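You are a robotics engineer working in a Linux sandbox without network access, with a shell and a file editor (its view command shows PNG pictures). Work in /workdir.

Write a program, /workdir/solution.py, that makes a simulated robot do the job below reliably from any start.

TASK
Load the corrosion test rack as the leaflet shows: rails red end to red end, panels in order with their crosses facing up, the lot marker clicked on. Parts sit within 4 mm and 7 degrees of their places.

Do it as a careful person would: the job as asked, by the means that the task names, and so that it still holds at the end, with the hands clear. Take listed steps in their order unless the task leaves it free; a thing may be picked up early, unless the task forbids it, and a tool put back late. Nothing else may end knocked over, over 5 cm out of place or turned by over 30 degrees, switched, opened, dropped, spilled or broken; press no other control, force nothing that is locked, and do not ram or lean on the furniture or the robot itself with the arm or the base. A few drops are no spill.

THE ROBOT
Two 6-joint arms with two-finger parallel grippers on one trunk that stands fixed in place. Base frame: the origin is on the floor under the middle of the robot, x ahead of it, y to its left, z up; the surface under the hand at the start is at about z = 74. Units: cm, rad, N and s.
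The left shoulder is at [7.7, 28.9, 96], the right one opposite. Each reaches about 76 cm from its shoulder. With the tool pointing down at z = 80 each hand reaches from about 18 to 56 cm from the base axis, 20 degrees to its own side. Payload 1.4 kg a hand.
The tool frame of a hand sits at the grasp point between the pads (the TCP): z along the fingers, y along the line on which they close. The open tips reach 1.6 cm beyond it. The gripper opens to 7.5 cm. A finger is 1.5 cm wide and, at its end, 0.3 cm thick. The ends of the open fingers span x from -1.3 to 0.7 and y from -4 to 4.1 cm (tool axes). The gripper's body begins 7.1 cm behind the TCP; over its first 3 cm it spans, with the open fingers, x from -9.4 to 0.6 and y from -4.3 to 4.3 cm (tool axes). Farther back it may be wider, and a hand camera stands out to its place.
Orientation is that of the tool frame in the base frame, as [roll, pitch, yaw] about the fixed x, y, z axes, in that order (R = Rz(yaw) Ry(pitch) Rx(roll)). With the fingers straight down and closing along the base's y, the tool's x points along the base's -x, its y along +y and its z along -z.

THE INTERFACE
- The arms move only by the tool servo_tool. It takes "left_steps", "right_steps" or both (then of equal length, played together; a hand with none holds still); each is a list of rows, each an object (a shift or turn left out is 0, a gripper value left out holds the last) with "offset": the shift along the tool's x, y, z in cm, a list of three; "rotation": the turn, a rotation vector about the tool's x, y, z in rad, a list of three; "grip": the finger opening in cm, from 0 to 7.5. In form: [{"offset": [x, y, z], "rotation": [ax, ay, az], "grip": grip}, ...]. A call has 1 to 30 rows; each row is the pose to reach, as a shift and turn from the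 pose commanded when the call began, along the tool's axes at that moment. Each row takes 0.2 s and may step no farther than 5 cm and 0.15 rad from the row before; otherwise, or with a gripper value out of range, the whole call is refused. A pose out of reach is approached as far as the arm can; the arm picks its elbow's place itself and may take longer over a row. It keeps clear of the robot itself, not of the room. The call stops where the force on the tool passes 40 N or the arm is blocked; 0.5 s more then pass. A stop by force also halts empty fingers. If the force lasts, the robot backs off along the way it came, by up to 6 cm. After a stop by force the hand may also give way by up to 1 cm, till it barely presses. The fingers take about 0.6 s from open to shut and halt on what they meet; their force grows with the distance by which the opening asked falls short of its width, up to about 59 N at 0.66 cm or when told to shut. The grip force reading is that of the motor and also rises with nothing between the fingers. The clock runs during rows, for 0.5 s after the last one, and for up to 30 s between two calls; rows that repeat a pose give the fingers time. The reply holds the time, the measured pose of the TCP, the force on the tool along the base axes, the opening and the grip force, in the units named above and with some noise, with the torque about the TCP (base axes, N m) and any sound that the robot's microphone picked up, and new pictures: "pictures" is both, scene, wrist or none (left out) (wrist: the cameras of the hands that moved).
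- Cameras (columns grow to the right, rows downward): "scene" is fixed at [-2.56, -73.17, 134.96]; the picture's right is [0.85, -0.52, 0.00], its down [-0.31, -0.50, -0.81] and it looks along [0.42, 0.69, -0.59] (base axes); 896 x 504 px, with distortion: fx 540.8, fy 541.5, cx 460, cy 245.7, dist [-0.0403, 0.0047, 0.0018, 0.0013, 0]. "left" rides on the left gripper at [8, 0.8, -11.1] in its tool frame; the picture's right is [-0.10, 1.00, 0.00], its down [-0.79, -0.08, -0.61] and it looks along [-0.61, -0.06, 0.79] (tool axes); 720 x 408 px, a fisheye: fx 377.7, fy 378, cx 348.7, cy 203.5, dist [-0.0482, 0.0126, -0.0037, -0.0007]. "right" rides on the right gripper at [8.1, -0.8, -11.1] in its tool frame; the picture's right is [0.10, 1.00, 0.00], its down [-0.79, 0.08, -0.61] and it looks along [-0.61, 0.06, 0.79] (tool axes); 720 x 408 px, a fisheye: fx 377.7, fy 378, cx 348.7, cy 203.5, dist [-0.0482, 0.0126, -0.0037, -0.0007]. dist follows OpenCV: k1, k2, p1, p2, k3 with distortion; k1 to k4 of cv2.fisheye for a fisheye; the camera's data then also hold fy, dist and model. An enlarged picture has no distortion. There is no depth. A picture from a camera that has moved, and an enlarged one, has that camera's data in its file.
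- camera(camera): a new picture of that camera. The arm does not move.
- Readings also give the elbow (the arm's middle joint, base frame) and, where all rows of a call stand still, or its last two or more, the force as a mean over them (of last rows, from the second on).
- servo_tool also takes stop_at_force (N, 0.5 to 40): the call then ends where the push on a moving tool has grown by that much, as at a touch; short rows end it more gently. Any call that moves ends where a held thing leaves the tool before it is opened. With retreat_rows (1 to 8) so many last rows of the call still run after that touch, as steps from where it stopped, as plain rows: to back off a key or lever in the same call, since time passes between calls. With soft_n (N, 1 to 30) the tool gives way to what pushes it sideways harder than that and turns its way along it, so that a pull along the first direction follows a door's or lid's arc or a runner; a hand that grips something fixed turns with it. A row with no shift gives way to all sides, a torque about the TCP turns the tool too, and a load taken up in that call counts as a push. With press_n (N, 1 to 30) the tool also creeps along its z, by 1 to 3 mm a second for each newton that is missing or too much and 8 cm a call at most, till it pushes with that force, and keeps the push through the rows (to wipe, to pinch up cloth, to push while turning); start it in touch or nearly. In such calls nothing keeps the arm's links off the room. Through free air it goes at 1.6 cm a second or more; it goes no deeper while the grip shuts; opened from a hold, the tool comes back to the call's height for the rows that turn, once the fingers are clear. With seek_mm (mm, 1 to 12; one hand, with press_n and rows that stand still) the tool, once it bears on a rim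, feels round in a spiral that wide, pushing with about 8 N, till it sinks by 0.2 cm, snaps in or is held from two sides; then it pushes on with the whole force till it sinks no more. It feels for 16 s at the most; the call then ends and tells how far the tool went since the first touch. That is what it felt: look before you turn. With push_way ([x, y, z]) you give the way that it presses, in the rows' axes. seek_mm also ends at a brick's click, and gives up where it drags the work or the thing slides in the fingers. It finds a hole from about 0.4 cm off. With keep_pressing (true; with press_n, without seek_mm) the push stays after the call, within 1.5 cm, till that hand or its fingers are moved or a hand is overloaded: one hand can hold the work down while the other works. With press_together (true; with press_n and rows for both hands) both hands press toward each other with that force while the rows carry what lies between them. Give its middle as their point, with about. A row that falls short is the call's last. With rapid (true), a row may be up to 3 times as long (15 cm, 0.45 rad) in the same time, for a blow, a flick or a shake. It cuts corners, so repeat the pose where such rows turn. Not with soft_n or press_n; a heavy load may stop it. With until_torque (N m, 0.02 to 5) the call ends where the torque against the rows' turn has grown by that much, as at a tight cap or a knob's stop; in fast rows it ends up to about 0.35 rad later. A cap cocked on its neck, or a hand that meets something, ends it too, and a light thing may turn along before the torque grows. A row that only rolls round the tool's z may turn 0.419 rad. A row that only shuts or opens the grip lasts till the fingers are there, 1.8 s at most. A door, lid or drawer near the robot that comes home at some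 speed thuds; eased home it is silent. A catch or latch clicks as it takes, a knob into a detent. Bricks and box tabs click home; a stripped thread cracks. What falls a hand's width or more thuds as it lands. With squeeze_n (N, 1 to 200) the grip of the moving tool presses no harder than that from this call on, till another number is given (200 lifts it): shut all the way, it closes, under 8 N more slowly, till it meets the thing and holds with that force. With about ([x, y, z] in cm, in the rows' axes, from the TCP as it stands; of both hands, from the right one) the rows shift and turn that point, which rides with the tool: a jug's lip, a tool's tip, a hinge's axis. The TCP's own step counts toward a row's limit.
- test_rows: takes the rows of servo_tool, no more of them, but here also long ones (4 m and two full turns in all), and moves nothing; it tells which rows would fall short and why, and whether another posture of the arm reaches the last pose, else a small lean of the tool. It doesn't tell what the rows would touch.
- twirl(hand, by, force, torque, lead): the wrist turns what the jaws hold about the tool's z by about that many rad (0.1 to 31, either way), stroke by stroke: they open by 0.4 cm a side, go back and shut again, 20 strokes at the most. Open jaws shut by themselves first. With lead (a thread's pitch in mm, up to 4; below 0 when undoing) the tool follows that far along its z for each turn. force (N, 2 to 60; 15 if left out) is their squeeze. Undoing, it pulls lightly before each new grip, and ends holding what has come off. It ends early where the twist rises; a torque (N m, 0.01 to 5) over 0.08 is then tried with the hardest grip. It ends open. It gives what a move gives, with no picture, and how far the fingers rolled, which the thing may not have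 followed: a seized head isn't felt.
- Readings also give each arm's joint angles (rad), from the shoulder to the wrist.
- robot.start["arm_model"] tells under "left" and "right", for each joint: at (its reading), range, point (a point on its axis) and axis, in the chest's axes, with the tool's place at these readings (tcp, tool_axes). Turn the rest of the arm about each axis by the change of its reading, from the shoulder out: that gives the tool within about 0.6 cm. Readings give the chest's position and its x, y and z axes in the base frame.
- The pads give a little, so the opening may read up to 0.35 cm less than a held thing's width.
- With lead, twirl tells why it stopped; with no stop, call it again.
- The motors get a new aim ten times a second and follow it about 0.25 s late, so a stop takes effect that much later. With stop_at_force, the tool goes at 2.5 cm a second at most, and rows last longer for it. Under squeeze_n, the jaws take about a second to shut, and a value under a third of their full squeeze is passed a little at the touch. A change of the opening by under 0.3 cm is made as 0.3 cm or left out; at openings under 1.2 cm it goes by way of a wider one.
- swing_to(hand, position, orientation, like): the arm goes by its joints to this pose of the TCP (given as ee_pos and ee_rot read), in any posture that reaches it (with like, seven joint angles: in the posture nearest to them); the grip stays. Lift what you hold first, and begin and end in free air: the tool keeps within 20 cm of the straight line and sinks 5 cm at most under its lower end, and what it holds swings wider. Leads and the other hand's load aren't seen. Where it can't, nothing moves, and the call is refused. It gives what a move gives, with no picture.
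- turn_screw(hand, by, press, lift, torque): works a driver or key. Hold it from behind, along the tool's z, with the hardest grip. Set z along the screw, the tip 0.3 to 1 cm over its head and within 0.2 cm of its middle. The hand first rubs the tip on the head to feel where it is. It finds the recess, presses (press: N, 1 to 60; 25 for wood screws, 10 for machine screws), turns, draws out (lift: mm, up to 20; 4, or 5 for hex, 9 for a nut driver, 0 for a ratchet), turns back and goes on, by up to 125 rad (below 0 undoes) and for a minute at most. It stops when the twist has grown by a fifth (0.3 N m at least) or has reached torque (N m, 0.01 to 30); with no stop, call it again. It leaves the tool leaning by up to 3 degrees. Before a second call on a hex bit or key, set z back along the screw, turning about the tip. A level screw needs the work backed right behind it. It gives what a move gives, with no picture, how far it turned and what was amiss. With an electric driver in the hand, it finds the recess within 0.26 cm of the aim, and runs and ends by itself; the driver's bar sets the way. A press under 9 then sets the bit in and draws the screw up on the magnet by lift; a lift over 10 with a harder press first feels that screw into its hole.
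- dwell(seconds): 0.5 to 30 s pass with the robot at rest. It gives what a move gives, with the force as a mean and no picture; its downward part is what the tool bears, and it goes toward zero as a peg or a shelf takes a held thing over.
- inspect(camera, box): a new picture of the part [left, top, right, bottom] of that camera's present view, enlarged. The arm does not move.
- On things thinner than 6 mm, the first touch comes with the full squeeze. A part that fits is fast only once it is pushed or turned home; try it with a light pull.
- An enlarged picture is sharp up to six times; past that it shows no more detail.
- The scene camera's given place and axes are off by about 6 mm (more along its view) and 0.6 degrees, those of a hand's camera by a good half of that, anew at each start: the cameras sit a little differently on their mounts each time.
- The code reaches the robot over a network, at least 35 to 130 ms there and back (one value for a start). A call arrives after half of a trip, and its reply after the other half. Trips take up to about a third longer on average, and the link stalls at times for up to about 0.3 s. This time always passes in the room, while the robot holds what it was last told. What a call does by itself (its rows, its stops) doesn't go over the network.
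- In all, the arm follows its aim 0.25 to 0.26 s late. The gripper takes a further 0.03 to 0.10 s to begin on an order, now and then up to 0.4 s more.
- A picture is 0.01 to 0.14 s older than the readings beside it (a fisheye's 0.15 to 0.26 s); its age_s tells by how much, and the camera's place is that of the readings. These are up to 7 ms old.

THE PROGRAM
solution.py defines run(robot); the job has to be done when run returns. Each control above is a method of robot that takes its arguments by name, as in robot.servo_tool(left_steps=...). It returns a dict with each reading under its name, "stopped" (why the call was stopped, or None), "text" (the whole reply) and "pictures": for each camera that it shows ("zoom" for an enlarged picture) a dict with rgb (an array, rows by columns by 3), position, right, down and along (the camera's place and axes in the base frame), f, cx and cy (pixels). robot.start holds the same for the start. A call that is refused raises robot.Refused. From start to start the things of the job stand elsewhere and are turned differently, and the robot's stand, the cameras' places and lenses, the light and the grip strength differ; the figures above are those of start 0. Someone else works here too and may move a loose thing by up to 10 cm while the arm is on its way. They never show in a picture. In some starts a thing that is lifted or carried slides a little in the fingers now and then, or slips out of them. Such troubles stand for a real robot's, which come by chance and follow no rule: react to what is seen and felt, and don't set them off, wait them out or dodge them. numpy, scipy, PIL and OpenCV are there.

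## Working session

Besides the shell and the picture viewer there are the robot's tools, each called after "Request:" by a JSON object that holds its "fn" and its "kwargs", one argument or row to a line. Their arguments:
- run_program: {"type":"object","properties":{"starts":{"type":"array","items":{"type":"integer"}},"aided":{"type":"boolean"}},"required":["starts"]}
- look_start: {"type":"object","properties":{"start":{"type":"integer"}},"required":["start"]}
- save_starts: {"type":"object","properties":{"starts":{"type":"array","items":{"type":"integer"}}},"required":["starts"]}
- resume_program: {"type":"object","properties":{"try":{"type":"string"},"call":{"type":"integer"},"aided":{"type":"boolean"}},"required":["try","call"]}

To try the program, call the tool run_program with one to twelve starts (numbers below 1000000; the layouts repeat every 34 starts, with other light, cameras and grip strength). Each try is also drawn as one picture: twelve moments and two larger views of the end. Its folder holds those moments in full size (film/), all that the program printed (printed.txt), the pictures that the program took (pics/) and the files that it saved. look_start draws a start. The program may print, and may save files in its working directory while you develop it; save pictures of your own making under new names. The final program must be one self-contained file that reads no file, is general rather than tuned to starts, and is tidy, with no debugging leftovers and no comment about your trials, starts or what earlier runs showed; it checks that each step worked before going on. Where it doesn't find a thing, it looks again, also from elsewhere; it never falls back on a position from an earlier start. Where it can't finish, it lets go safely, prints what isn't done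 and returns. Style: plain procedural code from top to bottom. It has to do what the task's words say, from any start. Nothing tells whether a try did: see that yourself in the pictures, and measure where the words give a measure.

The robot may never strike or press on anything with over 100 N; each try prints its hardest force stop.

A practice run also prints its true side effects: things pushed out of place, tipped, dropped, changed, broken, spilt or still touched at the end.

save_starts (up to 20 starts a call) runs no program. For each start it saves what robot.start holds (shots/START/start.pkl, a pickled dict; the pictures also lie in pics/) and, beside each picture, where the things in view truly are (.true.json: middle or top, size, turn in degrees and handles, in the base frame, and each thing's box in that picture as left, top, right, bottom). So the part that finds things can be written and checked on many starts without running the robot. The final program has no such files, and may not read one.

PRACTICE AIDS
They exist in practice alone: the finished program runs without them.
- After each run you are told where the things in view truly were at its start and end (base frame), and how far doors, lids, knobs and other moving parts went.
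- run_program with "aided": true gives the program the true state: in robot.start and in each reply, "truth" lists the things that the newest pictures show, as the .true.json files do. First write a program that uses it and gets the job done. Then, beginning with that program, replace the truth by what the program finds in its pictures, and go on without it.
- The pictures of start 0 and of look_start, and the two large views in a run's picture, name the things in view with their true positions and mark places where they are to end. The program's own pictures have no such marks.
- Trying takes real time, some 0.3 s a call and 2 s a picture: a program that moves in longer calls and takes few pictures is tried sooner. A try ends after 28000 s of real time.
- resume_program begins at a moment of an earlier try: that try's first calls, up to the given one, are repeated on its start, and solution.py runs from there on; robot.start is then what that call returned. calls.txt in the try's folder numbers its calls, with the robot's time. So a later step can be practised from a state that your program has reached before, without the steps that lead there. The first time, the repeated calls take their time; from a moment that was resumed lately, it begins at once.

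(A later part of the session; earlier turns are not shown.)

```bash
cd /workdir && cat lg ev; grep -n -E "STEP|SETBACK|peck|inserted|seat check|stage|hold |closing|TRUE|true|accur" runs/039_start105/log.txt | sed -n '/STEP copper/,$p' | cut -c1-190 | head -90
```

```text
#!/bin/bash
# lg run pattern
grep -h "${2:-STEP\|SET\|inserted\|seat check\|TEXT\|closing}" /workdir/runs/$1*/log.txt | cut -c1-${3:-150}
#!/usr/bin/env python3
# ev RUN S [n] [which...]: the n log lines before each setback
import sys,re,glob
L=[re.sub(r' cpu.*','',l.rstrip()) for l in open(glob.glob('/workdir/runs/%s_start%s/log.txt'%(sys.argv[1],sys.argv[2]))[0])]
L=[l for l in L if re.search('STEP|SETBACK|match (?!base)|hold |ACC|stage|inserted|snap|seat check|TEXT|closing|search|guess',l)]
n=int(sys.argv[3]) if len(sys.argv)>3 else 12;k=0
for i,l in enumerate(L):
    if 'SETBACK' in l:
        if len(sys.argv)<5 or str(k) in sys.argv[4:]:
            out=[]
            for x in L[max(0,i-n):i+1]:
                x=re.sub(r' +',' ',x.strip());x=re.sub(r' baseerr.*| colours [\d.]+ \d+','',x)
                if ' snap ' in x:out.append('%s s%s%s'%(x.split()[0],x.split()[2],x.split()[4][0]+'z'*('zoom' in x)))
                else:out.append('  '+x.split(' ',1)[1][:150 if 'TEXT' not in x else 260])
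            print('\n'.join(out),'\n')
        k+=1
377: 278.6 STEP copper pick left 2.09 0.3 [-0.   -0.87 -0.5   0.    0.61  6.76]
400: 302.3 closing copper [ 0.07 -0.03  0.03 -0.08 -0.08 -0.  ]
406: 307.7   hold copper [ 0.07 -0.    0.03 -0.   -0.08 -0.01] spread 0.49 1
407: 307.7 STEP copper place left 1.06 None 
412: 314.9   hold copper [ 0.06 -0.    0.03 -0.01 -0.09 -0.03] spread 0.49 1
414: 314.9 stage 0 [-0.14  0.27  3.07] [ 0.31  0.12 -0.33] error 0.31
424: 321.2   hold copper [-0.04 -0.01 -0.03 -0.05 -0.4  -0.06] spread 0.08 2
428: 327.0 stage 1 [-0.19  0.12  1.06] [ 0.09  0.01 -0.24] error 0.24
435: 330.1   hold copper [-0.04 -0.01 -0.03 -0.02 -0.4  -0.03] spread 0.5 1
437: 330.1 stage 2 [-0.    0.05  0.18] [ 0.07  0.23 -0.05] error 0.05
445: 336.1   hold copper [-0.03 -0.01 -0.02 -0.01 -0.42 -0.05] spread 0.59 1
447: 336.1 inserted [-0.03 -0.06  0.05] [-0.09  0.2   0.06]
457: 341.7 seat check copper True [ 0.06  0.01 -0.01] 0.44 spread 0.14 2
458: 341.7 STEP black pick right 6.24 5.0 [-0.5  -0.   -0.87  0.35  0.    7.01]
480: 376.7 closing black [ 0.   -0.12  0.03  0.28  0.12 -0.06]
486: 381.5   hold black [-0.03 -0.01  0.01  0.08 -0.02 -0.04] spread 0.23 1
487: 381.5 STEP black rest right 5.17 None 
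492: 388.3   hold black [-0.03 -0.01  0.02  0.06 -0.04 -0.04] spread 0.41 1
494: 388.3 stage 0 [ 0.18 -0.03  3.42] [-0.1  -0.73 -0.21] error 0.2
504: 397.4   hold black [-0.31 -0.02  0.32  0.15  5.55 -0.1 ] spread 0.11 2
508: 405.4 stage 1 [ 0.59 -0.    1.07] [ 0.   -5.93 -0.35] error 0.61
515: 408.7   hold black [-0.3  -0.    0.33  0.03  5.56 -0.03] spread 0.59 1
517: 408.7 stage 2 [ 0.09 -0.08  0.02] [-0.31 -0.16 -0.08] error 0.13
524: 412.3   hold black [-0.31 -0.    0.32  0.01  5.58 -0.02] spread 0.58 1
526: 412.3 stage 3 [-0.08 -0.05  0.03] [0.1  0.31 0.02] error 0.09
530: 417.1 peck [-0.99 -0.02  1.06] [-0.   -0.26 -0.11]
539: 424.1 peck [-0.4   0.1   1.29] [0.   0.26 0.11]
553: 433.6   hold black [-0.31 -0.    0.32  0.01  5.58 -0.02] spread 0.67 1
555: 433.6 inserted [0.19 0.26 0.89] [-0.22  0.64  0.12]
557: 436.5 SETBACK the black did not go in
558: 436.5 STEP black rest right 5.23 None 
563: 438.1   hold black [-0.31 -0.01  0.32  0.05  5.56 -0.03] spread 0.42 1
565: 438.1 stage 0 [-0.11 -0.13  3.33] [-0.18  0.07  0.34] error 0.18
575: 447.2   hold black [-0.26 -0.02  0.27  0.17  5.9  -0.12] spread 0.22 2
579: 455.3 stage 1 [0.14 0.08 1.27] [ 0.33 -0.26 -0.08] error 0.16
586: 458.3   hold black [-0.26 -0.    0.28  0.02  5.91 -0.02] spread 0.6 1
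588: 458.3 stage 2 [0.02 0.01 0.08] [ 0.03 -0.07  0.  ] error 0.02
592: 463.1 peck [-1.06  0.14  1.08] [-0.   -0.26 -0.11]
601: 470.2 peck [-0.28  0.06  1.31] [0.   0.26 0.11]
615: 479.8   hold black [-0.26  0.    0.28  0.02  5.92 -0.02] spread 0.67 1
617: 479.8 inserted [ 0.28 -0.07  0.91] [ 0.04  0.58 -0.36]
619: 482.7 SETBACK the black did not go in
620: 482.7 STEP black rest right 5.28 None 
625: 484.2   hold black [-0.27 -0.    0.27  0.04  5.91 -0.03] spread 0.43 1
627: 484.2 stage 0 [-0.06 -0.25  3.09] [-0.34 -0.47  0.21] error 0.26
638: 494.4   hold black [-0.04 -0.01  0.04  0.01  0.31 -0.02] spread 0.09 2
643: 503.9 stage 1 [-0.39 -0.09  1.31] [-0.37  5.59  0.5 ] error 0.42
650: 507.2   hold black [-0.04  0.    0.04  0.01  0.31 -0.01] spread 0.57 1
652: 507.2 stage 2 [ 0.04 -0.08 -0.04] [ 0.02 -0.02  0.03] error 0.09
659: 511.0   hold black [-0.04 -0.    0.04  0.01  0.32 -0.01] spread 0.56 1
661: 511.0 stage 3 [-0.03  0.   -0.02] [ 0.02 -0.05 -0.  ] error 0.03
669: 517.2   hold black [-0.04 -0.    0.04  0.01  0.32 -0.01] spread 0.68 1
671: 517.2 inserted [-0.03  0.09 -0.  ] [-0.    0.08  0.11]
675: 523.0 STEP black pick right 1.53 5.0 [-0.26 -0.   -0.97  0.18  0.    7.09]
695: 543.1 closing black [ 0.01 -0.02 -0.06  0.1  -0.56  0.67]
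701: 548.4   hold black [ 0.01 -0.01 -0.05  0.03 -0.28  0.08] spread 0.26 1
702: 548.4 STEP black place right 0.2 None 
710: 558.1   hold black [ 0.   -0.01 -0.04  0.05 -0.18  0.08] spread 0.26 1
712: 558.1 SETBACK the base is not where it was
728: 576.7 STEP black place right 0.19 None 
738: 593.2   hold black [-0.01 -0.01 -0.03  0.04 -0.06  0.09] spread 0.26 1
740: 593.2 stage 0 [ 0.21 -0.08  3.4 ] [-0.2   0.02 -0.04] error 0.23
752: 601.6   hold black [-0.04 -0.    0.    0.01  0.02  0.07] spread 0.05 2
756: 608.5 stage 1 [-0.06 -0.09  1.11] [-0.12  0.1  -0.29] error 0.11
765: 611.5   hold black [-0.04 -0.01  0.01  0.05  0.09  0.09] spread 0.26 1
767: 611.5 SETBACK the base is not where it was
784: 632.2 STEP black place right 0.19 None 
794: 648.9   hold black [-0.05 -0.01  0.02  0.04  0.11  0.09] spread 0.25 1
796: 648.9 stage 0 [0.33 0.09 3.25] [0.   0.21 0.18] error 0.35
808: 657.6   hold black [-0.06 -0.01  0.03  0.05  0.17  0.1 ] spread 0.05 2
812: 664.2 stage 1 [-0.2  -0.09  1.22] [-0.13  0.44 -0.37] error 0.24
821: 667.3   hold black [-0.06 -0.01  0.04  0.04  0.19  0.07] spread 0.25 1
823: 667.3 SETBACK the base is not where it was
837: 686.7 STEP black place right 0.19 None 
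846: 702.0   hold black [-0.07 -0.01  0.04  0.05  0.21  0.09] spread 0.25 1
848: 702.0 stage 0 [0.53 0.32 3.33] [ 0.   -0.11  0.1 ] error 0.63
861: 713.3   hold black [-0.07 -0.01  0.01  0.09  0.29  0.07] spread 0.06 2
866: 722.3 stage 1 [-0.02  0.03  1.23] [-0.05  0.11 -0.07] error 0.04
875: 725.3   hold black [-0.06 -0.01  0.03  0.02  0.31  0.08] spread 0.25 1
877: 725.3 SETBACK the base is not where it was
891: 744.6 STEP black place right 0.19 None 
900: 759.7   hold black [-0.06 -0.01  0.03  0.04  0.28  0.08] spread 0.25 1
902: 759.7 stage 0 [0.29 0.14 3.26] [ 0.08 -0.24  0.24] error 0.33
915: 770.7   hold black [-0.05 -0.01 -0.    0.07  0.35  0.1 ] spread 0.06 2
920: 779.4 stage 1 [-0.17 -0.11  1.24] [-0.34 -0.28 -0.52] error 0.22
929: 782.4   hold black [-0.05 -0.01  0.01  0.05  0.3   0.06] spread 0.25 1
931: 782.4 SETBACK the base is not where it was
945: 801.5 STEP black place right 0.19 None 
954: 816.8   hold black [-0.05 -0.01  0.02  0.03  0.26  0.09] spread 0.25 1
956: 816.8 stage 0 [0.5  0.29 3.41] [ 0.06 -0.15  0.24] error 0.59
```

View /workdir/runs/039_start105/film.png

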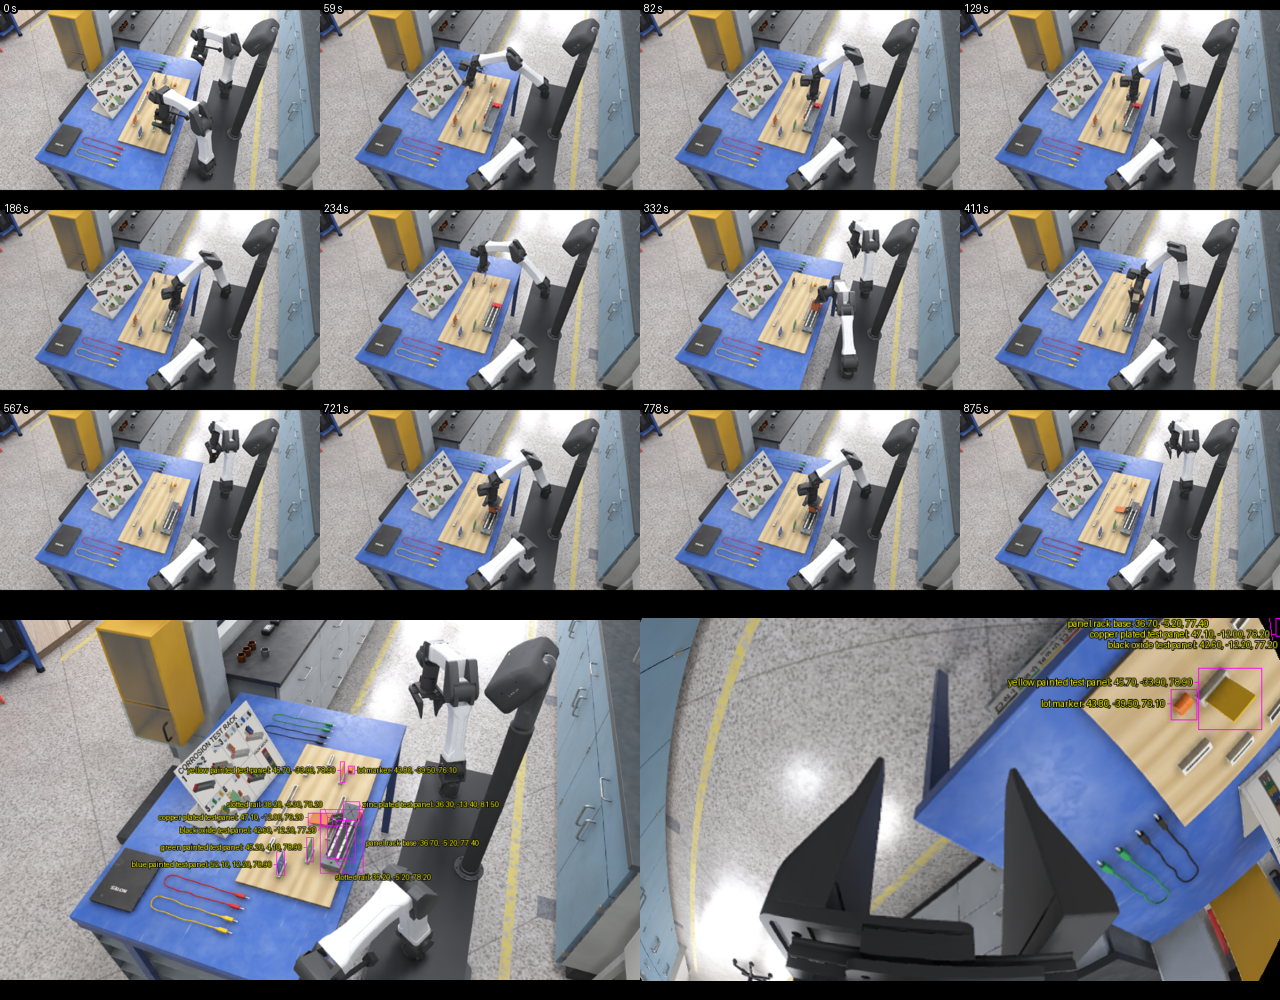

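```bash
cd /workdir && sed -n '495,504p;756,767p' runs/039_start105/log.txt | cut -c1-170; cat sm | head -20; A=$(sed -n '495,504p' runs/039_start105/log.txt | grep snap | awk '{printf "105:%s ",$3}'); B=$(sed -n '756,767p' runs/039_start105/log.txt | grep snap | awk '{printf "105:%s ",$3}'); ./sm 039 $A $B
```

```text
 390.5   servo right 4 F [ 0.2 -0.2  1.1] op 4.9 lag [-0.03 -0.08 -0.06 -0.41  0.01  0.05]
 390.5  locate right 0.72 [ 0.05 -0.17  0.    0.    0.06 -0.27]
 390.5  snap 63 look right cpu 83.56 wall 722.73
 397.4   servo left 28 F [-7.5  3.3 -1.2] op 1.24 lag [-0.12  0.18  0.21  0.09 -0.64  0.27]
 397.4  locate left 0.74 [-0.06  0.05 -0.09  0.28 -0.16 -0.06]
 397.4  snap 64 look left cpu 83.88 wall 735.58
 397.4  zoom left 0.7 [-0.08 -0.01 -0.11]
 397.4  snap 65 zoom left cpu 84.22 wall 738.07
 397.4   match black edges 0.59 0.67 167.0 colours 0.86 206 [ 0.02 -0.23 -0.21 -5.58 -0.02 -0.01]
 397.4   hold black [-0.31 -0.02  0.32  0.15  5.55 -0.1 ] spread 0.11 2
 608.5 stage 1 [-0.06 -0.09  1.11] [-0.12  0.1  -0.29] error 0.11
 609.5   servo right 1 F [-0.5 -0.4 -0.7] op 4.9 lag [-0.03 -0.   -0.01  0.36  0.14 -0.29]
 610.5   servo right 1 F [ 0.3  1.1 -1.5] op 4.9 lag [-0.06  0.02 -0.07  0.41 -0.08  0.21]
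 611.5   servo right 1 F [-0.9 -1.4  0.1] op 4.9 lag [-0.04  0.11  0.03  0.08 -0.07  0.32]
 611.5  locate right 0.57 [-0.05  0.02 -0.07 -0.02 -0.07 -0.03]
 611.5  locate right 0.57 [-0.06  0.03 -0.11 -0.01 -0.15 -0.04]
 611.5  locate right 0.81 [-0.04 -0.03 -0.    0.03  0.07  0.03]
 611.5  snap 98 look right cpu 105.38 wall 1196.06
 611.5   match black edges 0.66 0.68 103.0 colours 0.99 142 [ 0.01 -0.01 -0.01 -0.07 -0.04 -0.03]
 611.5   hold black [-0.04 -0.01  0.01  0.05  0.09  0.09] spread 0.26 1
 611.5   match base edges 0.43 0.43 708.0 colours 0.59 27 [ 0.   -0.02  0.    0.    0.   -0.06]
 611.5 SETBACK the base is not where it was
#!/usr/bin/env python3
import sys,glob,cv2,os
import numpy as np
ims=[]
for a in sys.argv[2:]:
    s_,n=a.split(':');d=glob.glob('/workdir/runs/%s_start%s'%(sys.argv[1],s_))[0]
    im=cv2.imread('%s/s%03d.jpg'%(d,int(n)));s=408/im.shape[0];im=cv2.resize(im,None,fx=s,fy=s,interpolation=cv2.INTER_AREA)[:,:720]
    im=np.pad(im,((0,408-im.shape[0]),(0,720-im.shape[1]),(0,0)));cv2.putText(im,a,(5,20),0,.7,(0,0,255),2);ims.append(im)
if len(ims)%2 and len(ims)>1:ims.append(0*ims[0])
if os.path.exists('/workdir/my/m.png'):os.remove('/workdir/my/m.png')
cv2.imwrite('/workdir/my/m.png',np.vstack([np.hstack(ims[k:k+2]) for k in range(0,len(ims),2)]))
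```

View /workdir/my/m.png

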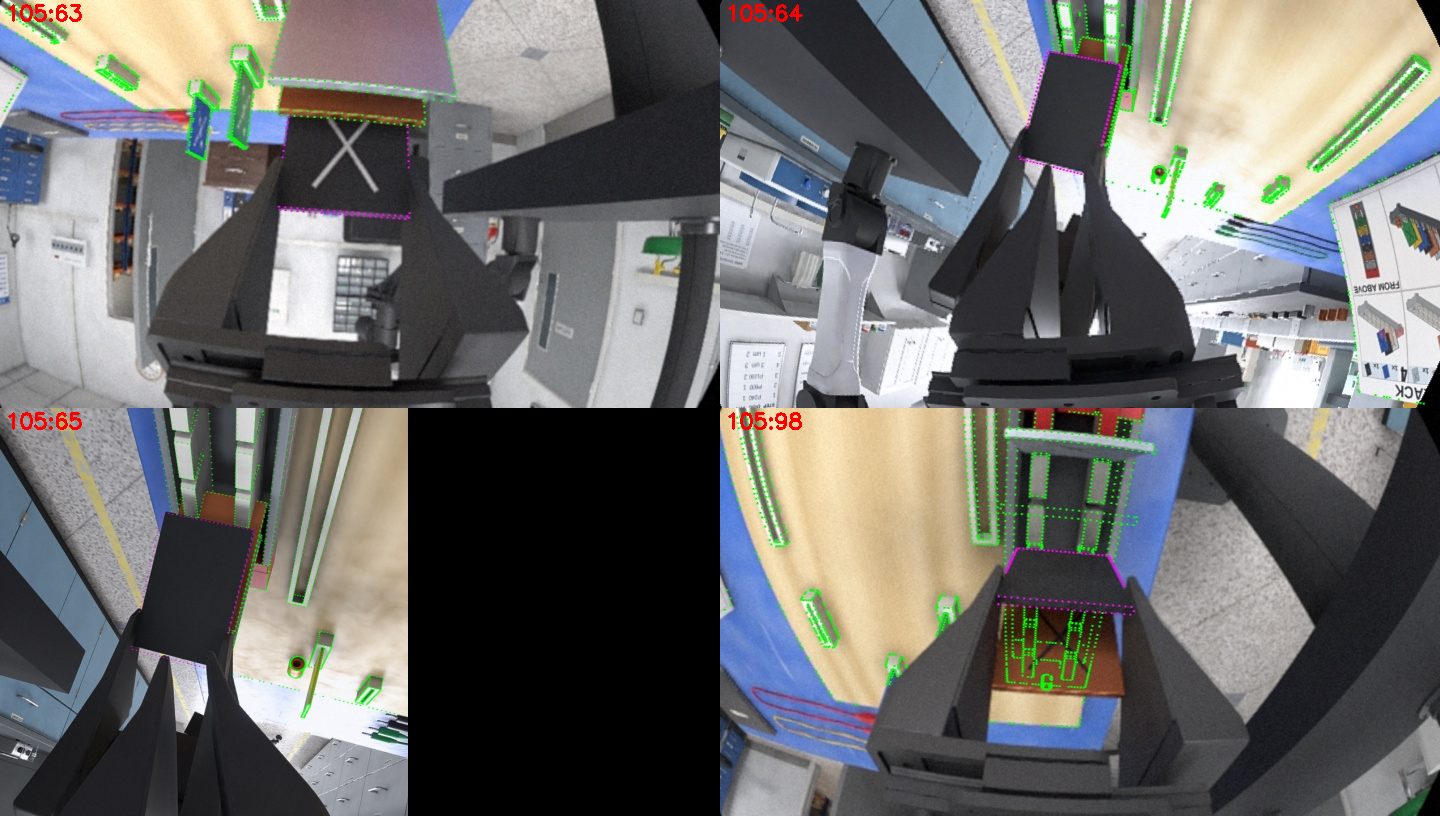

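```bash
cd /workdir && sed -n '660,712p' runs/039_start105/log.txt | grep -v locate | cut -c1-150; ./sm 039 $(sed -n '660,712p' runs/039_start105/log.txt | grep snap | awk '{printf "105:%s ",$3}')
```

```text
 511.0   match base edges 0.72 0.72 133.0 colours 0.0 0 [0.   0.01 0.   0.   0.   0.  ]
 511.0 stage 3 [-0.03  0.   -0.02] [ 0.02 -0.05 -0.  ] error 0.03
 513.0   servo right 3 F [-0.1 -0.8  0.9] op 4.9 lag [0.01 0.06 0.03 0.   0.03 0.04]
 514.4   servo right 3 F [-1.1 -0.6  0.1] op 4.9 lag [ 0.08  0.01 -0.01  0.01  0.03 -0.02]
 515.8   servo right 3 F [ 0.  -0.8  1.2] op 4.9 lag [ 0.14 -0.04  0.09  0.12 -0.06  0.07]
 517.2   servo right 3 F [-0.4 -0.8  0.8] op 4.9 lag [0.08 0.01 0.12 0.02 0.1  0.07]
 517.2  snap 85 look right cpu 96.06 wall 1011.34
 517.2   match black edges 0.46 0.69 44.0 colours 0.75 28 [-0.    0.01 -0.04  0.08  0.02  0.  ]
 517.2   hold black [-0.04 -0.    0.04  0.01  0.32 -0.01] spread 0.68 1
 517.2   match base edges 0.57 0.57 174.0 colours 1.0 1 [-0.01 -0.    0.    0.    0.   -0.01]
 517.2 inserted [-0.03  0.09 -0.  ] [-0.    0.08  0.11]
 519.6 grip right 5.65 None op 5.61 F [ 1.5  0.2 -0.5] 0.0
 521.2   servo right 4 F [ 0.4  0.9 -1.3] op 5.61 lag [ 0.16  0.11 -0.04  0.28 -0.48 -0.24]
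 523.0   servo right 4 F [ 0.   0.7 -3.2] op 5.61 lag [ 0.1   0.07  0.05  0.29 -0.11 -0.08]
 523.0 STEP black pick right 1.53 5.0 [-0.26 -0.   -0.97  0.18  0.    7.09]
 524.3 grip right 6.8 None op 6.82 F [-0.3  0.1 -0.9] 0.0
 530.9   servo right 28 F [ 5.1 -0.1  0.3] op 6.82 lag [ 0.03  0.02  0.07  0.32 -0.39  0.28]
 533.3   servo right 8 F [-0.4  0.   1.4] op 6.82 lag [ 0.1   0.03  0.2   0.35 -0.15  0.05]
 533.3  snap 86 look right cpu 96.8 wall 1025.74
 533.3   match black edges 0.46 0.64 113.0 colours 0.99 136 [ 0.02 -0.14  0.04  2.02 -0.06  0.03]
 533.3    marks black [None, 0.009, None, 0.013]
 535.7   servo right 5 F [-1.3 -1.4  0.7] op 6.82 lag [ 0.17 -0.04  0.11  0.   -0.06 -0.06]
 535.7  snap 87 look right cpu 97.24 wall 1028.59
 535.7   match black edges 0.57 0.59 114.0 colours 1.0 137 [-0.01 -0.01 -0.    0.02  0.    0.3 ]
 537.4   servo right 2 F [-1.3 -0.5  1.6] op 6.82 lag [-0.01  0.02  0.05  0.03  0.08 -0.03]
 538.8   servo right 3 F [ 4.9 -0.3 -2.7] op 6.82 lag [-0.07  0.06 -0.06  0.26 -0.35 -0.04]
 540.2   servo right 3 F [0.3 0.7 1.2] op 6.82 lag [-0.02  0.08  0.16  0.39 -0.54 -0.22]
 541.6   servo right 3 F [-1.4  0.7  0.4] op 6.82 lag [-0.05  0.06 -0.01  0.31 -0.45  0.09]
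 543.1   servo right 3 F [-0.1 -0.5  0.6] op 6.82 lag [ 0.02  0.02 -0.02  0.45 -0.51  0.01]
 543.1  snap 88 look right cpu 97.67 wall 1035.34
 543.1   match black edges 0.52 0.56 113.0 colours 0.99 137 [ 0.02 -0.   -0.    0.03  0.   -0.3 ]
 543.1 closing black [ 0.01 -0.02 -0.06  0.1  -0.56  0.67]
 545.6 grip right 0 None op 4.9 F [-0.2 -0.1  0. ] 57.0
 548.4   servo right 10 F [ 1.7  0.7 -4.2] op 4.9 lag [-0.07 -0.09 -0.24 -0.73  0.03 -0.19]
 548.4  snap 89 look right cpu 98.13 wall 1048.05
 548.4   match black edges 0.64 0.68 102.0 colours 0.99 142 [-0.02  0.04  0.    0.28  0.07 -0.04]
 548.4   hold black [ 0.01 -0.01 -0.05  0.03 -0.28  0.08] spread 0.26 1
 548.4 STEP black place right 0.2 None 
 555.7   servo right 28 F [-2.7 -2.1 -2.8] op 4.9 lag [-0.12  0.01 -0.1   0.13 -0.1  -0.14]
 558.1   servo right 8 F [ 0.3  1.2 -1. ] op 4.9 lag [-0.06  0.13  0.06  0.25  0.13 -0.36]
 558.1  snap 90 look right cpu 99.14 wall 1070.15
 558.1   match black edges 0.7 0.73 102.0 colours 0.99 142 [ 0.   -0.   -0.01 -0.11 -0.02 -0.  ]
 558.1   hold black [ 0.   -0.01 -0.04  0.05 -0.18  0.08] spread 0.26 1
 558.1   match base edges 0.48 0.48 701.0 colours 0.71 31 [ 0.01  0.13  0.    0.    0.   -0.33]
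 558.1 SETBACK the base is not where it was
```

View /workdir/my/m.png

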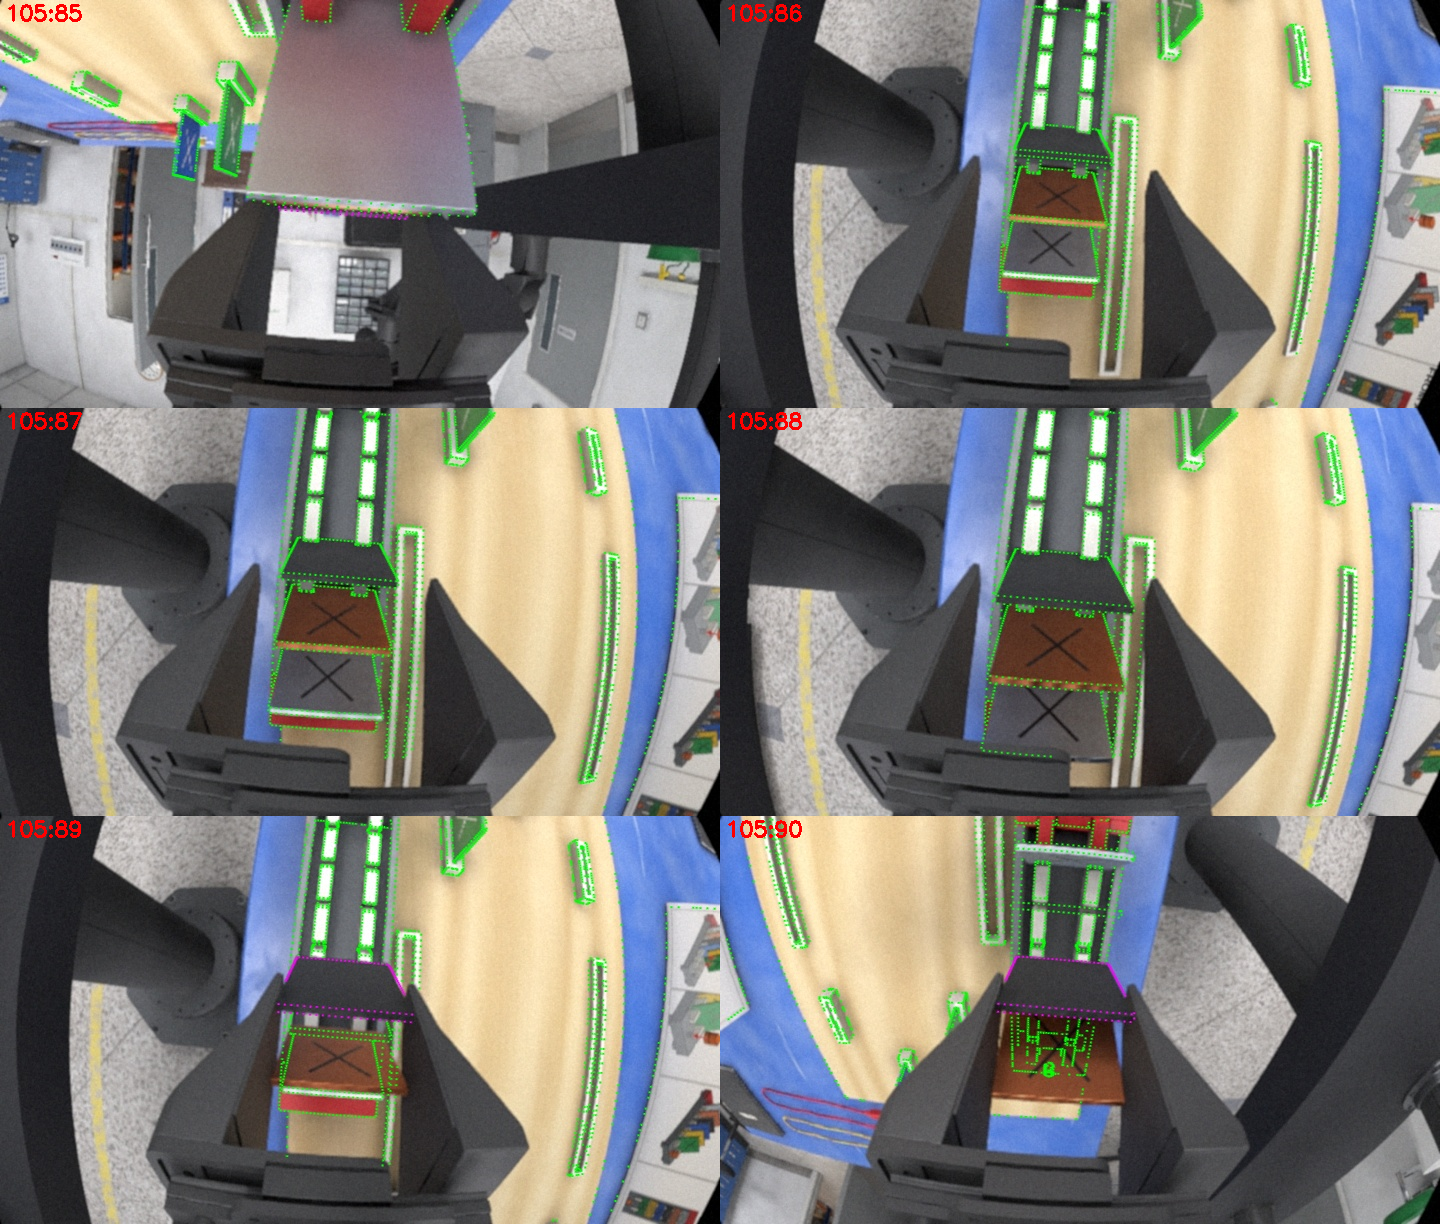

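```bash
cd /workdir && sed -n '1,290p' src/70_plan.py
```

```text
# ---------------------------------------------------------------- choosing grasps

HOVER = 5.5  # how far from a grasp or a seat the straight approach begins
TIP = FINGER[0][0]
HANDOVER_COST, REGRASP_COST = 4.0, 3.0


def grasp_rows(kind):
    """Grasps as: the point gripped, the closing line, the approach, how far the tips pass the point, width and cost."""
    def fan(point, closing, first, second, tilts, depth, width, cost):
        return [(point, sign * closing, np.cos(t) * first + np.sin(t) * second, depth, width, cost + 0.6 * t * t * (kind != 'marker'))
                for t in np.radians(tilts) for sign in (1, -1)]

    rows = []
    if kind == 'base':
        for x in (-4, 0, 4):
            rows += fan((x, 0, 2.5), Y, -Z, X, (-30, -15, 0, 15, 30), 0.75, 6.55, 0.1 * abs(x))
    if kind == 'rail':
        for x in -8.47 + 2.897 * np.arange(7):
            rows += fan((x, 0, 1.95), Y, -Z, X, range(-45, 46, 15), 0.75, 0.8, 0.008 * x * x)
            for side in (1, -1):
                for tilt in range(-40, 41, 20):
                    rows += fan((x - 0.3, 0, 1.5), Z, side * Y, X, [tilt], 0.1 - 0.45 * np.tan(np.radians(abs(tilt))), 3.0, 0.5 + 0.015 * x * x)
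    if kind == 'panel':
        for y in (-1.3, 0, 1.3):
            rows += fan((0, y, 6.4), X, -Z, Y, range(-60, 61, 15), 0.75, 0.3, 0.15 * abs(y))
            rows += fan((0, y, 1.1), X, Z, Y, (-45, 0, 45), 0.75, 0.3, 0.3)
        rows += fan((0, 0, 6.4), Y, -Z, X, range(-60, 61, 15), 0.75, 5.0, 0.7)
        rows += fan((0, 0, 1.1), Y, Z, X, (-30, -15, 0, 15, 30), 0.75, 5.0, 0.9)
        for side in (1, -1):
            for z in (2, 5.5):
                rows += fan((0, -1.4 * side, z), X, side * Y, Z, (-30, 0, 30), 0.75, 0.3, 0.3)
            rows += fan((0, 0, 3.75), Y, side * X, Z, (0,), 0.05, 5.0, 1.2)
            for z, way in ((6.4, -Z), (1.1, Z)):
                for tilt in (0, 20, 28, 35, 42, 50):
                    rows += fan((0, 0, z), Y, side * X, way, [tilt], 0.05 - 0.6 * np.tan(np.radians(tilt)), 5.0, 1.2)
            rows += fan((0, 0, 6.8), Y, side * X, -Z, (21, 24), 0.3, 5.0, 1.5)
    if kind == 'marker':
        for depth in (0.35, 0.65):
            rows += fan((0, 0, 0.15), Y, -Z, X, [0, 15, 30, 38, 46, 54, 62, 75, 90, 105, 120, 130, 140, 150], depth, 1.8, 0.65 - depth)
        rows += fan((0, 0, 0), Z, X, Y, (-48, -40, -30, -15, 0, 15, 30, 40, 48), 0.3, 2.6, 0.5)
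    return rows


def grasps_of(kind):
    def make():
        rows = grasp_rows(kind)
        poses = [from_axes(closing, way, point + (depth - TIP) * way) for point, closing, way, depth, _, _ in rows]
        return np.array(poses), np.array([row[4] for row in rows]), np.array([row[5] for row in rows])
    return cached(('grasps', kind), make)


def wide_opening(width):
    return min(7.5, width + 1.8)


def release_opening(width):
    return min(7.5, max(width + 0.65, 1.2))


def way_out(pose):
    """The direction in which a thing leaves its place: along its slot, or straight up."""
    return np.where(np.abs(pose[..., 2:3, 2]) > 0.7, pose[..., :3, 2] * np.sign(pose[..., 2:3, 2]), Z)


def way_off(pose, tool):
    """The direction in which open fingers come off a thing: its way out, as far as that runs between them."""
    across = (way_out(pose) * tool[..., :3, 1]).sum(-1, keepdims=True)
    return unit(way_out(pose) - across * tool[..., :3, 1] - np.abs(across) * tool[..., :3, 2])


def reach_costs(hand, name, poses, grasps, widths, opening):
    """For each pose of a thing and each grasp, the cost of the straight approach; infinite where it is not possible."""
    tools = poses[:, None] @ grasps
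    path = shifted(tools[:, :, None], way_off(poses[:, None], tools)[:, :, None] * np.array([[0], [2.5], [HOVER]]))
    joints, room = solve(hand, path)
    room, gaps, boxes = room.min(-1), np.full(room.shape[:2], -1.0), obstacles([name])
    near = (room > -0.06) & (path[:, :, 0, 2, 2] < 0)
    room[~near] = -1
    if near.any():
        room[near] = solve(hand, reading_for(hand, path[near]))[1].min(-1)
    for width in set(widths):
        some = (room > 0.035) & (widths == width)
        if some.any():
            gaps[some] = in_parts(lambda part: arm_gaps(hand, part, hand_balls(opening(width)), boxes).min(-1), joints[some])
    return np.where(gaps > 0.02, 0.07 / np.maximum(room, 0.01) + 0.05 / (np.maximum(gaps, 0) + 0.08), np.inf)


def in_hand_view(points):
    """Whether points, given in the tool frame, show in the hand's camera beside the shut fingers."""
    angle = np.arctan2(8 - points[..., 0], points[..., 2] + 11.1)
    return (angle > 0.17) & ((angle < 0.5) | (np.abs(points[..., 1]) > 2))


def blind_costs(kind, grasps):
    """What it costs that a grasp hides from the camera the corners that go in first, and what lies below them."""
    corners = {'rail': [(-10, 0, 0), (10, 0, 0)], 'panel': [(0, -2.5, 0), (0, 2.5, 0), (0, 0, 0)]}.get(kind)
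    return sum(0.75 * ~in_hand_view(apply(inv(grasps), corners - below * Z)).any(1) for below in (0, 3)) if corners else 0


def pick_leans(thing):
    """Ways in which a resting thing may give as the fingers shut on it, each with its cost."""
    upright, leans = abs(thing['pose'][2, 2]) > 0.7, np.array([[0], [-0.1], [0.1], [-0.2], [0.2]])
    if thing['kind'] == 'rail':
        return frame(turn=leans * X) if upright else frame(1.5 * Z, leans / 2 * X) @ frame(-1.5 * Z), 7 * np.abs(leans[:, 0])
    if thing['kind'] == 'marker' and upright:
        return frame(turn=np.arange(8)[:, None] * np.pi / 4 * Z), np.zeros(8)
    if thing['kind'] == 'marker':
        leans = np.array([[0], [-0.2], [0.2], [-0.4], [0.4], [-0.65], [0.65]])
        return frame(turn=leans * X), 25 * leans[:, 0] ** 2
    return np.eye(4)[None], np.zeros(1)


def standing_boxes(name, height):
    """The obstacles to a thing that rise above a height."""
    return [(pose, half) for pose, half in obstacles([name]) if pose[2, 3] + half[2] > height]


def clear_on_board(name, poses, gap):
    """Which poses of a thing lie well on the board and clear of all that stands on it."""
    kind = kind_of(name)
    balls = part_balls(kind, np.eye(4))
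    feet = [(x, y, 0) for x in (-11.43, 11.43) for y in (-2.42, 2.42)] if kind == 'base' else balls[:, :3]
    standing = standing_boxes(name, BOARD_Z + 0.3)
    return (inset(apply(poses, feet)) > gap).all(1) & (box_gaps(apply(poses, balls[:, :3]), balls[:, 3], standing) > gap)


def free_rests(name, count):
    """Poses in which a part can be put down for a new grip: a panel in an empty slot, other parts on the board."""
    if name in PANELS:
        slots = [THINGS['base']['pose'] @ seat_pose(other) for other in PANELS[PANELS.index(name):]]
        others = [THINGS[other]['pose'] for other in PANELS if other != name and other in THINGS]
        return np.array([slot @ frame(turn=turn * Z) for slot in slots for turn in (0, np.pi)
                         if all(apart(slot, other)[0] > 1.5 for other in others)])
    turn, height = RESTS[kind_of(name)][0]
    tries = RANDOM.uniform((-15, -33, -np.pi), (12, 33, np.pi), (3000, 3))
    poses = THINGS['board']['pose'] @ frame(tries * (1, 1, 0), tries * Z) @ frame(height * Z, turn)
    near = np.minimum(*(norm(poses[:, :2, 3] - arm_axis(hand)[:2], axis=1) for hand in HANDS)) < 50
    return poses[near & clear_on_board(name, poses, 1.2 if name in RAILS else 2.5)][:count]


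def seats_of(name):
    """The poses, in the frame of the base, in which a part is rightly placed."""
    if name in RAILS:
        taken = [(inv(THINGS['base']['pose']) @ THINGS[other]['pose'])[1, 3]
                 for other in RAILS if other != name and is_seated(other)]
        return np.array([seat_pose(name, side) for side in (1, -1) if not any(y * side > 0 for y in taken)])
    return seat_pose(name) @ frame(turn=np.arange(24 if name == 'marker' else 1)[:, None] * np.pi / 12 * Z)


def meeting_poses(kind):
    """Poses in which a part might be handed over."""
    def make():
        places = RANDOM.uniform((26, -14, 90), (46, 14, 104), (2500, 3))
        turns = Rotation.from_quat(RANDOM.normal(size=(2500, 4))).as_rotvec()
        return frame(places, turns) @ frame(-shape(kind)['points'].mean(0))
    return cached(('meetings', kind), make)


def meeting_room(hand, kind, grasps):
    """For each grasp, the meeting poses that a hand reaches with room to spare."""
    tools = grasps @ frame([[[0, 0, 0]], [-HOVER * Z]])
    return in_parts(lambda poses: solve(hand, poses[:, None, None] @ tools)[1].min(1) > 0.15, meeting_poses(kind), 50).T.astype(np.float32)


def hand_gaps(grasps, widths, holder, holder_width):
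    """The gap between the holding hand and another that comes in with each of the grasps."""
    held = hand_balls(release_opening(holder_width))
    gaps = np.zeros(len(grasps))
    for width in set(widths):
        balls = hand_balls(wide_opening(width))
        centres = apply(inv(holder) @ grasps[widths == width], balls[:, :3]).astype(np.float32)
        gaps[widths == width] = ball_gaps((centres, balls[:, 3]), (held[:, :3].astype(np.float32), held[:, 3]))
    return gaps


def handover_costs(giver, kind, holds, hold_widths):
    """For each hold of the giver and each grasp of the other hand, the cost of a handover."""
    grasps, widths, _ = grasps_of(kind)
    taker = cached(('room', kind, OTHER[giver]), lambda: meeting_room(OTHER[giver], kind, grasps))
    chances = meeting_room(giver, kind, holds) @ taker.T
    gaps = np.array([hand_gaps(grasps, widths, hold, width) for hold, width in zip(holds, hold_widths)])
    return np.where((chances > 0) & (gaps > 0.6), HANDOVER_COST + 6 / (chances + 1) + 1 / np.maximum(gaps, 0.6), np.inf)


def meeting_for(giver, name, grasp, width):
    """The best pose of a held part for handing it to the other hand, or None."""
    thing, taker = THINGS[name], OTHER[giver]
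    hold, poses = inv(thing['hold']), meeting_poses(thing['kind'])
    for noise in (0.15, 0.08):
        room = np.minimum.reduce([solve(hand, poses @ tool @ frame(-back * Z))[1]
                                  for hand, tool in ((giver, hold), (taker, grasp)) for back in (0, HOVER)])
        best = poses[np.argsort(-room)[:20]]
        poses = moved(np.repeat(best, 15, 0), RANDOM.normal(size=(300, 6)) * noise * [15, 15, 15, 1, 1, 1])
    worth = []
    for pose in best:
        (own_joints, own_room), (joints, room) = solve(giver, pose @ hold), solve(taker, pose @ grasp @ frame([[0, 0, 0], -HOVER * Z]))
        own, other = arm_balls(giver, own_joints, carried_balls(giver)), arm_balls(taker, joints, hand_balls(wide_opening(width)))
        gap = min(arm_gaps(giver, own_joints, carried_balls(giver), obstacles()),
                  arm_gaps(taker, joints, hand_balls(wide_opening(width)), obstacles()).min(),
                  ball_gaps(other, (own[0][-9:], own[1][-9:])).min(),
                  min(ball_gaps(own, (centres[-9:], other[1][-9:])) for centres in other[0]))
        worth.append(min(own_room, room.min(), 0.1 * (gap - 1.5)))
    return best[np.argmax(worth)] if max(worth) > 0.07 else None


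def plan(name, goals, thorough=False):
    """The next step that brings a thing nearer to one of the goal poses, or None.

    Works back from the goal: what each grasp of each hand still costs, with up to three changes of grip."""
    thing = THINGS[name]
    kind, holder = thing['kind'], thing['hand']
    grasps, widths, costs = grasps_of(kind)
    count = len(grasps)
    if not len(goals):
        return None
    if holder:
        grasps, widths, costs = np.concatenate([grasps, [inv(thing['hold'])]]), np.append(widths, thing['width']), np.append(costs, 0)
    placing = {hand: reach_costs(hand, name, goals, grasps, widths, release_opening) + blind_costs(kind, grasps) for hand in HANDS}
    left = {hand: placing[hand].min(0) for hand in HANDS}
    if holder:
        first = {hand: np.where((np.arange(count + 1) == count) & (hand == holder), 0, np.inf)[None] for hand in HANDS}
        options = [(left[holder][-1], 'place', goals[placing[holder][:, -1].argmin()], None)]
    else:
        leans, lean_costs = pick_leans(thing)
        first = {hand: reach_costs(hand, name, thing['pose'] @ leans, grasps, widths, wide_opening) + lean_costs[:, None] + costs
                 for hand in HANDS}

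    def cheapest():
        return np.inf if thorough else min((first[hand] + left[hand]).min() for hand in HANDS)

    rests, handing = None, None
    for changes in (1, 2, 3):
        if cheapest() < 2 + changes * REGRASP_COST or kind == 'base':
            break
        after = dict(left)
        if rests is None:
            rests = free_rests(name, 60)
            resting = {hand: reach_costs(hand, name, rests, grasps, widths, wide_opening) for hand in HANDS} if len(rests) else {}
        for hand in resting:
            onward = np.minimum(*((resting[next_hand] + costs + after[next_hand])[:, :count].min(1) for next_hand in HANDS))
            total = resting[hand] + onward[:, None] + REGRASP_COST + (kind == 'panel') * blind_costs(kind, grasps)
            left[hand] = np.minimum(left[hand], total.min(0))
            if hand == holder:
                options.append((total[:, -1].min(), 'rest', rests[total[:, -1].argmin()], None))
        if kind != 'marker' and cheapest() > 2 + changes * HANDOVER_COST:
            if handing is None:
                handing = {hand: cached(('handing', kind, hand), lambda: handover_costs(hand, kind, grasps[:count], widths[:count]))
                           for hand in HANDS}
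                if holder:
                    handing = {hand: np.vstack([handing[hand], handover_costs(hand, kind, grasps[-1:], widths[-1:])]) for hand in HANDS}
            for hand in HANDS:
                total = handing[hand] + (costs + after[OTHER[hand]])[:count]
                left[hand] = np.minimum(left[hand], total.min(1))
                if hand == holder:
                    options += [(total[-1, k], 'hand over', grasps[k], widths[k]) for k in np.argsort(total[-1])[:12 if thorough else 4]]
    if not holder:
        hand = min(HANDS, key=lambda hand: (first[hand] + left[hand]).min())
        total = first[hand] + left[hand] + RANDOM.uniform(0, 0.05 + 0.4 * STATE['setbacks'], first[hand].shape)
        lean, k = np.unravel_index(total.argmin(), total.shape)
        if np.isfinite(total[lean, k]):
            return dict(do='pick', hand=hand, grasp=grasps[k], lean=leans[lean], width=widths[k], cost=total[lean, k])
    for cost, action, pose, width in sorted(options, key=lambda option: option[0]) if holder else []:
        if np.isfinite(cost) and action != 'hand over':
            return dict(do=action, hand=holder, goal=pose, cost=cost)
        meeting = meeting_for(holder, name, pose, width) if np.isfinite(cost) else None
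        if meeting is not None:
            return dict(do=action, hand=holder, goal=meeting, grasp=pose, width=width, cost=cost)
    return plan(name, goals, True) if holder and not thorough else None


def in_the_way(name, goals):
    """The loose part that keeps the hands from another, or None. No part is put aside twice."""
    loose = [other for other in ORDER if other != name and not is_seated(other) and other not in STATE['put aside']]
    for other in sorted(loose, key=lambda other: apart(THINGS[other]['pose'], THINGS[name]['pose'])[0])[:2]:
        thing = THINGS.pop(other)
        step = plan(name, goals)
        THINGS[other] = thing
        if step:
            STATE['put aside'].append(other)
            return other
    return None


def places_aside(name):
    """Poses in which a part can wait for its turn; for a panel, those farthest along the rack."""
    return free_rests(name, 60)[-2 if name in PANELS else 0:]
```

```bash
cd /workdir && sed -n '/^def hand_balls/,$p' src/30_arm.py; sed -n '/FINGER/p' src/20_shapes.py src/10_head.py | cut -c1-220
```

```text
def hand_balls(opening):
    """Balls (x, y, z, radius) that cover a hand, with more margin the farther they are from the tips."""
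    def make():
        balls, z, cuts = [], FINGER[0][0] - 0.17, np.array(FINGER[::-1]).T
        while z > -7:
            x0, x1, y0, y1 = (np.interp(z, cuts[0], row) for row in cuts[1:])
            r = (y1 - y0) / 2
            for x in np.linspace(x0 + r, x1 - r, min(4, int((x1 - x0) / (2 * r)) + 1)):
                balls += [(x, s * (opening / 2 + y0 + r), z, 1.1 * r + 0.02) for s in (-1, 1)]
            z -= max(2.2 * r, 0.5)
        balls += [(x, y, -8.4, 2.1) for x in np.linspace(-8, -0.8, 4) for y in np.linspace(-3.6, 3.6, 4)]
        balls += [(-8.6, y, -7, 1.6) for y in np.linspace(-3.6, 3.6, 6)]
        balls += [(-TOOL_OFFSET, 0, z, 3.7) for z in (-12, -15, -18)]
        return np.array(balls + [(8.8, 0, -12.1, 2.8), (5, 0, -12.8, 1.8), (1.5, 0, -13, 2)])
    return cached(('hand', round(opening, 1)), make)


def part_balls(kind, hold):
    """Balls that cover a part, in the frame that holds it."""
    if kind == 'rail':
        balls = [(x, 0, z, 0.45) for x in np.linspace(-9.6, 9.6, 13) for z in (0.4, 2.6)]
    elif kind == 'panel':
        balls = [(0, y, z, 0.25) for y in np.linspace(-2.35, 2.35, 4) for z in np.linspace(0.15, 7.35, 6)]
    elif kind == 'base':
        balls = [(x, y, z, 0.8) for x in np.linspace(-11.7, 11.7, 13) for y in (-2.5, 2.5) for z in (0.8, 2.6)]
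    else:
        balls = [(0, 0, z, 1.0) for z in (-0.5, 0.5)]
    balls = np.array(balls)
    return np.column_stack([apply(hold, balls[:, :3]), balls[:, 3]])


def arm_balls(hand, joints, balls):
    """The given balls of a hand and those of its arm, in the base frame."""
    tool, (shoulder, elbow, wrist, hub, inward) = forward(hand, joints)
    links = [(shoulder + (elbow - shoulder) * t, 6) for t in (0.5, 0.75, 1)]
    links += [(elbow + (wrist - elbow) * t, 5) for t in (0.25, 0.5, 0.75, 1)]
    links += [(hub - 5 * inward, 4.2), ((hub + wrist) / 2 - 4 * inward, 4.2)]
    centres = np.concatenate([apply(tool, balls[:, :3]), np.stack([centre for centre, _ in links], -2)], -2)
    return centres.astype(np.float32), np.concatenate([balls[:, 3], [r for _, r in links]]).astype(np.float32)


BOXES = {
    'board': [(-16, 16, -35, 35, -2, 0)] + [(x - 0.7, x + 0.7, y - 3.1, y + 3.1, 0, 1.42) for x, y in PANEL_HOLDERS]
    + [(x - 0.88, x + 0.88, -10.5, 10.5, 0, 0.72) for x in RAIL_HOLDERS],
    'base': [(-12.5, 12.5, -3.3, 3.3, 0, RACK_FLOOR), (11, 11.8, -0.4, 0.4, 0, 4.4),
             (-12.5, -9.2, -3.3, 3.3, 0, RACK_TOP), (9.2, 12.5, -3.3, 3.3, 0, RACK_TOP),
             (-12.5, 12.5, -3.3, -2.78, 0, RACK_TOP), (-12.5, 12.5, 2.78, 3.3, 0, RACK_TOP)],
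    'rail': [(-10, 10, -0.4, 0.4, 0, 3)],
    'panel': [(-0.15, 0.15, -2.5, 2.5, 0, 7.5)],
    'marker': [(-0.9, 0.9, -0.9, 0.9, -1.3, 1.3)],
}


def boxes_of(kind, pose):
    """Boxes that cover a thing, each as a pose and half sizes."""
    if kind == 'leaflet':
        return [(pose @ frame(turn=0.504 * Y) @ frame((5, 0, 15)), np.array([5.2, 21.5, 15.8]))]
    spans = np.array(BOXES[kind], float).reshape(-1, 3, 2)
    return [(pose @ frame(span.mean(1)), np.ptp(span, axis=1) / 2) for span in spans]


def obstacles(skip=()):
    boxes = [(frame((0, 0, TABLE_Z - 50)), np.array([200, 200, 50])),
             (frame((4.6, 0, 83)), np.array([12.8, 44, 3.6])), (frame((-5, 0, 130)), np.array([4, 4, 45]))]
    for name, thing in THINGS.items():
        if name not in skip and not thing['hand']:
            boxes += boxes_of(thing['kind'], thing['pose'])
    return boxes + STATE['last seen']


def box_gaps(centres, radii, boxes, far=4.0):
    """For each set of balls, the gap to the nearest box, up to a limit."""
    gaps = np.full(centres.shape[:-2], far)
    low, high = centres.reshape(-1, 3).min(0) - far - radii.max(), centres.reshape(-1, 3).max(0) + far + radii.max()
    for pose, half in boxes:
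        reach = np.abs(pose[:3, :3]) @ half
        if (pose[:3, 3] + reach > low).all() and (pose[:3, 3] - reach < high).all():
            pose = pose.astype(np.float32)
            out = np.abs((centres - pose[:3, 3]) @ pose[:3, :3]) - half.astype(np.float32)
            inside = np.minimum(np.maximum(np.maximum(out[..., 0], out[..., 1]), out[..., 2]), 0)
            np.maximum(out, 0, out=out)
            gaps = np.minimum(gaps, (np.sqrt(np.einsum('...i,...i', out, out)) + inside - radii).min(-1))
    return gaps


def arm_gaps(hand, joints, balls, boxes):
    """The gap between an arm and the boxes, or between its hand and its own shoulder if that is less."""
    centres, radii = arm_balls(hand, joints, balls)
    gaps = box_gaps(centres, radii, boxes)
    for own in (arm_axis(hand) - 5 * Z, arm_axis(hand) + Z, (centres[..., -9:-8, :] + arm_axis(hand)) / 2, centres[..., -9:-8, :]):
        gaps = np.minimum(gaps, (norm(centres[..., :-9, :] - np.float32(own), axis=-1) - radii[:-9]).min(-1) - 6)
    return gaps


def ball_gaps(one, other):
    """The gap between two sets of balls, each given as centres and radii; the first may be a stack."""
    a, b = one[0] - other[0][0], other[0] - other[0][0]
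    squares = (a * a).sum(-1)[..., None] + (b * b).sum(-1) - 2 * a @ b.T
    return ((np.sqrt(np.maximum(squares, 0)) - other[1]).min(-1) - one[1]).min(-1)
FINGER = ((1.46, -0.67, 0.54, 0.0, 0.29), (-1.24, -2.93, 0.65, 0.06, 0.74), (-5.5, -7.24, 0.6, 0.45, 2.5))
        cuts = [block(x0, x1, s * (opening / 2 + y0), s * (opening / 2 + y1), z, z)[::2] for z, x0, x1, y0, y1 in FINGER]
```

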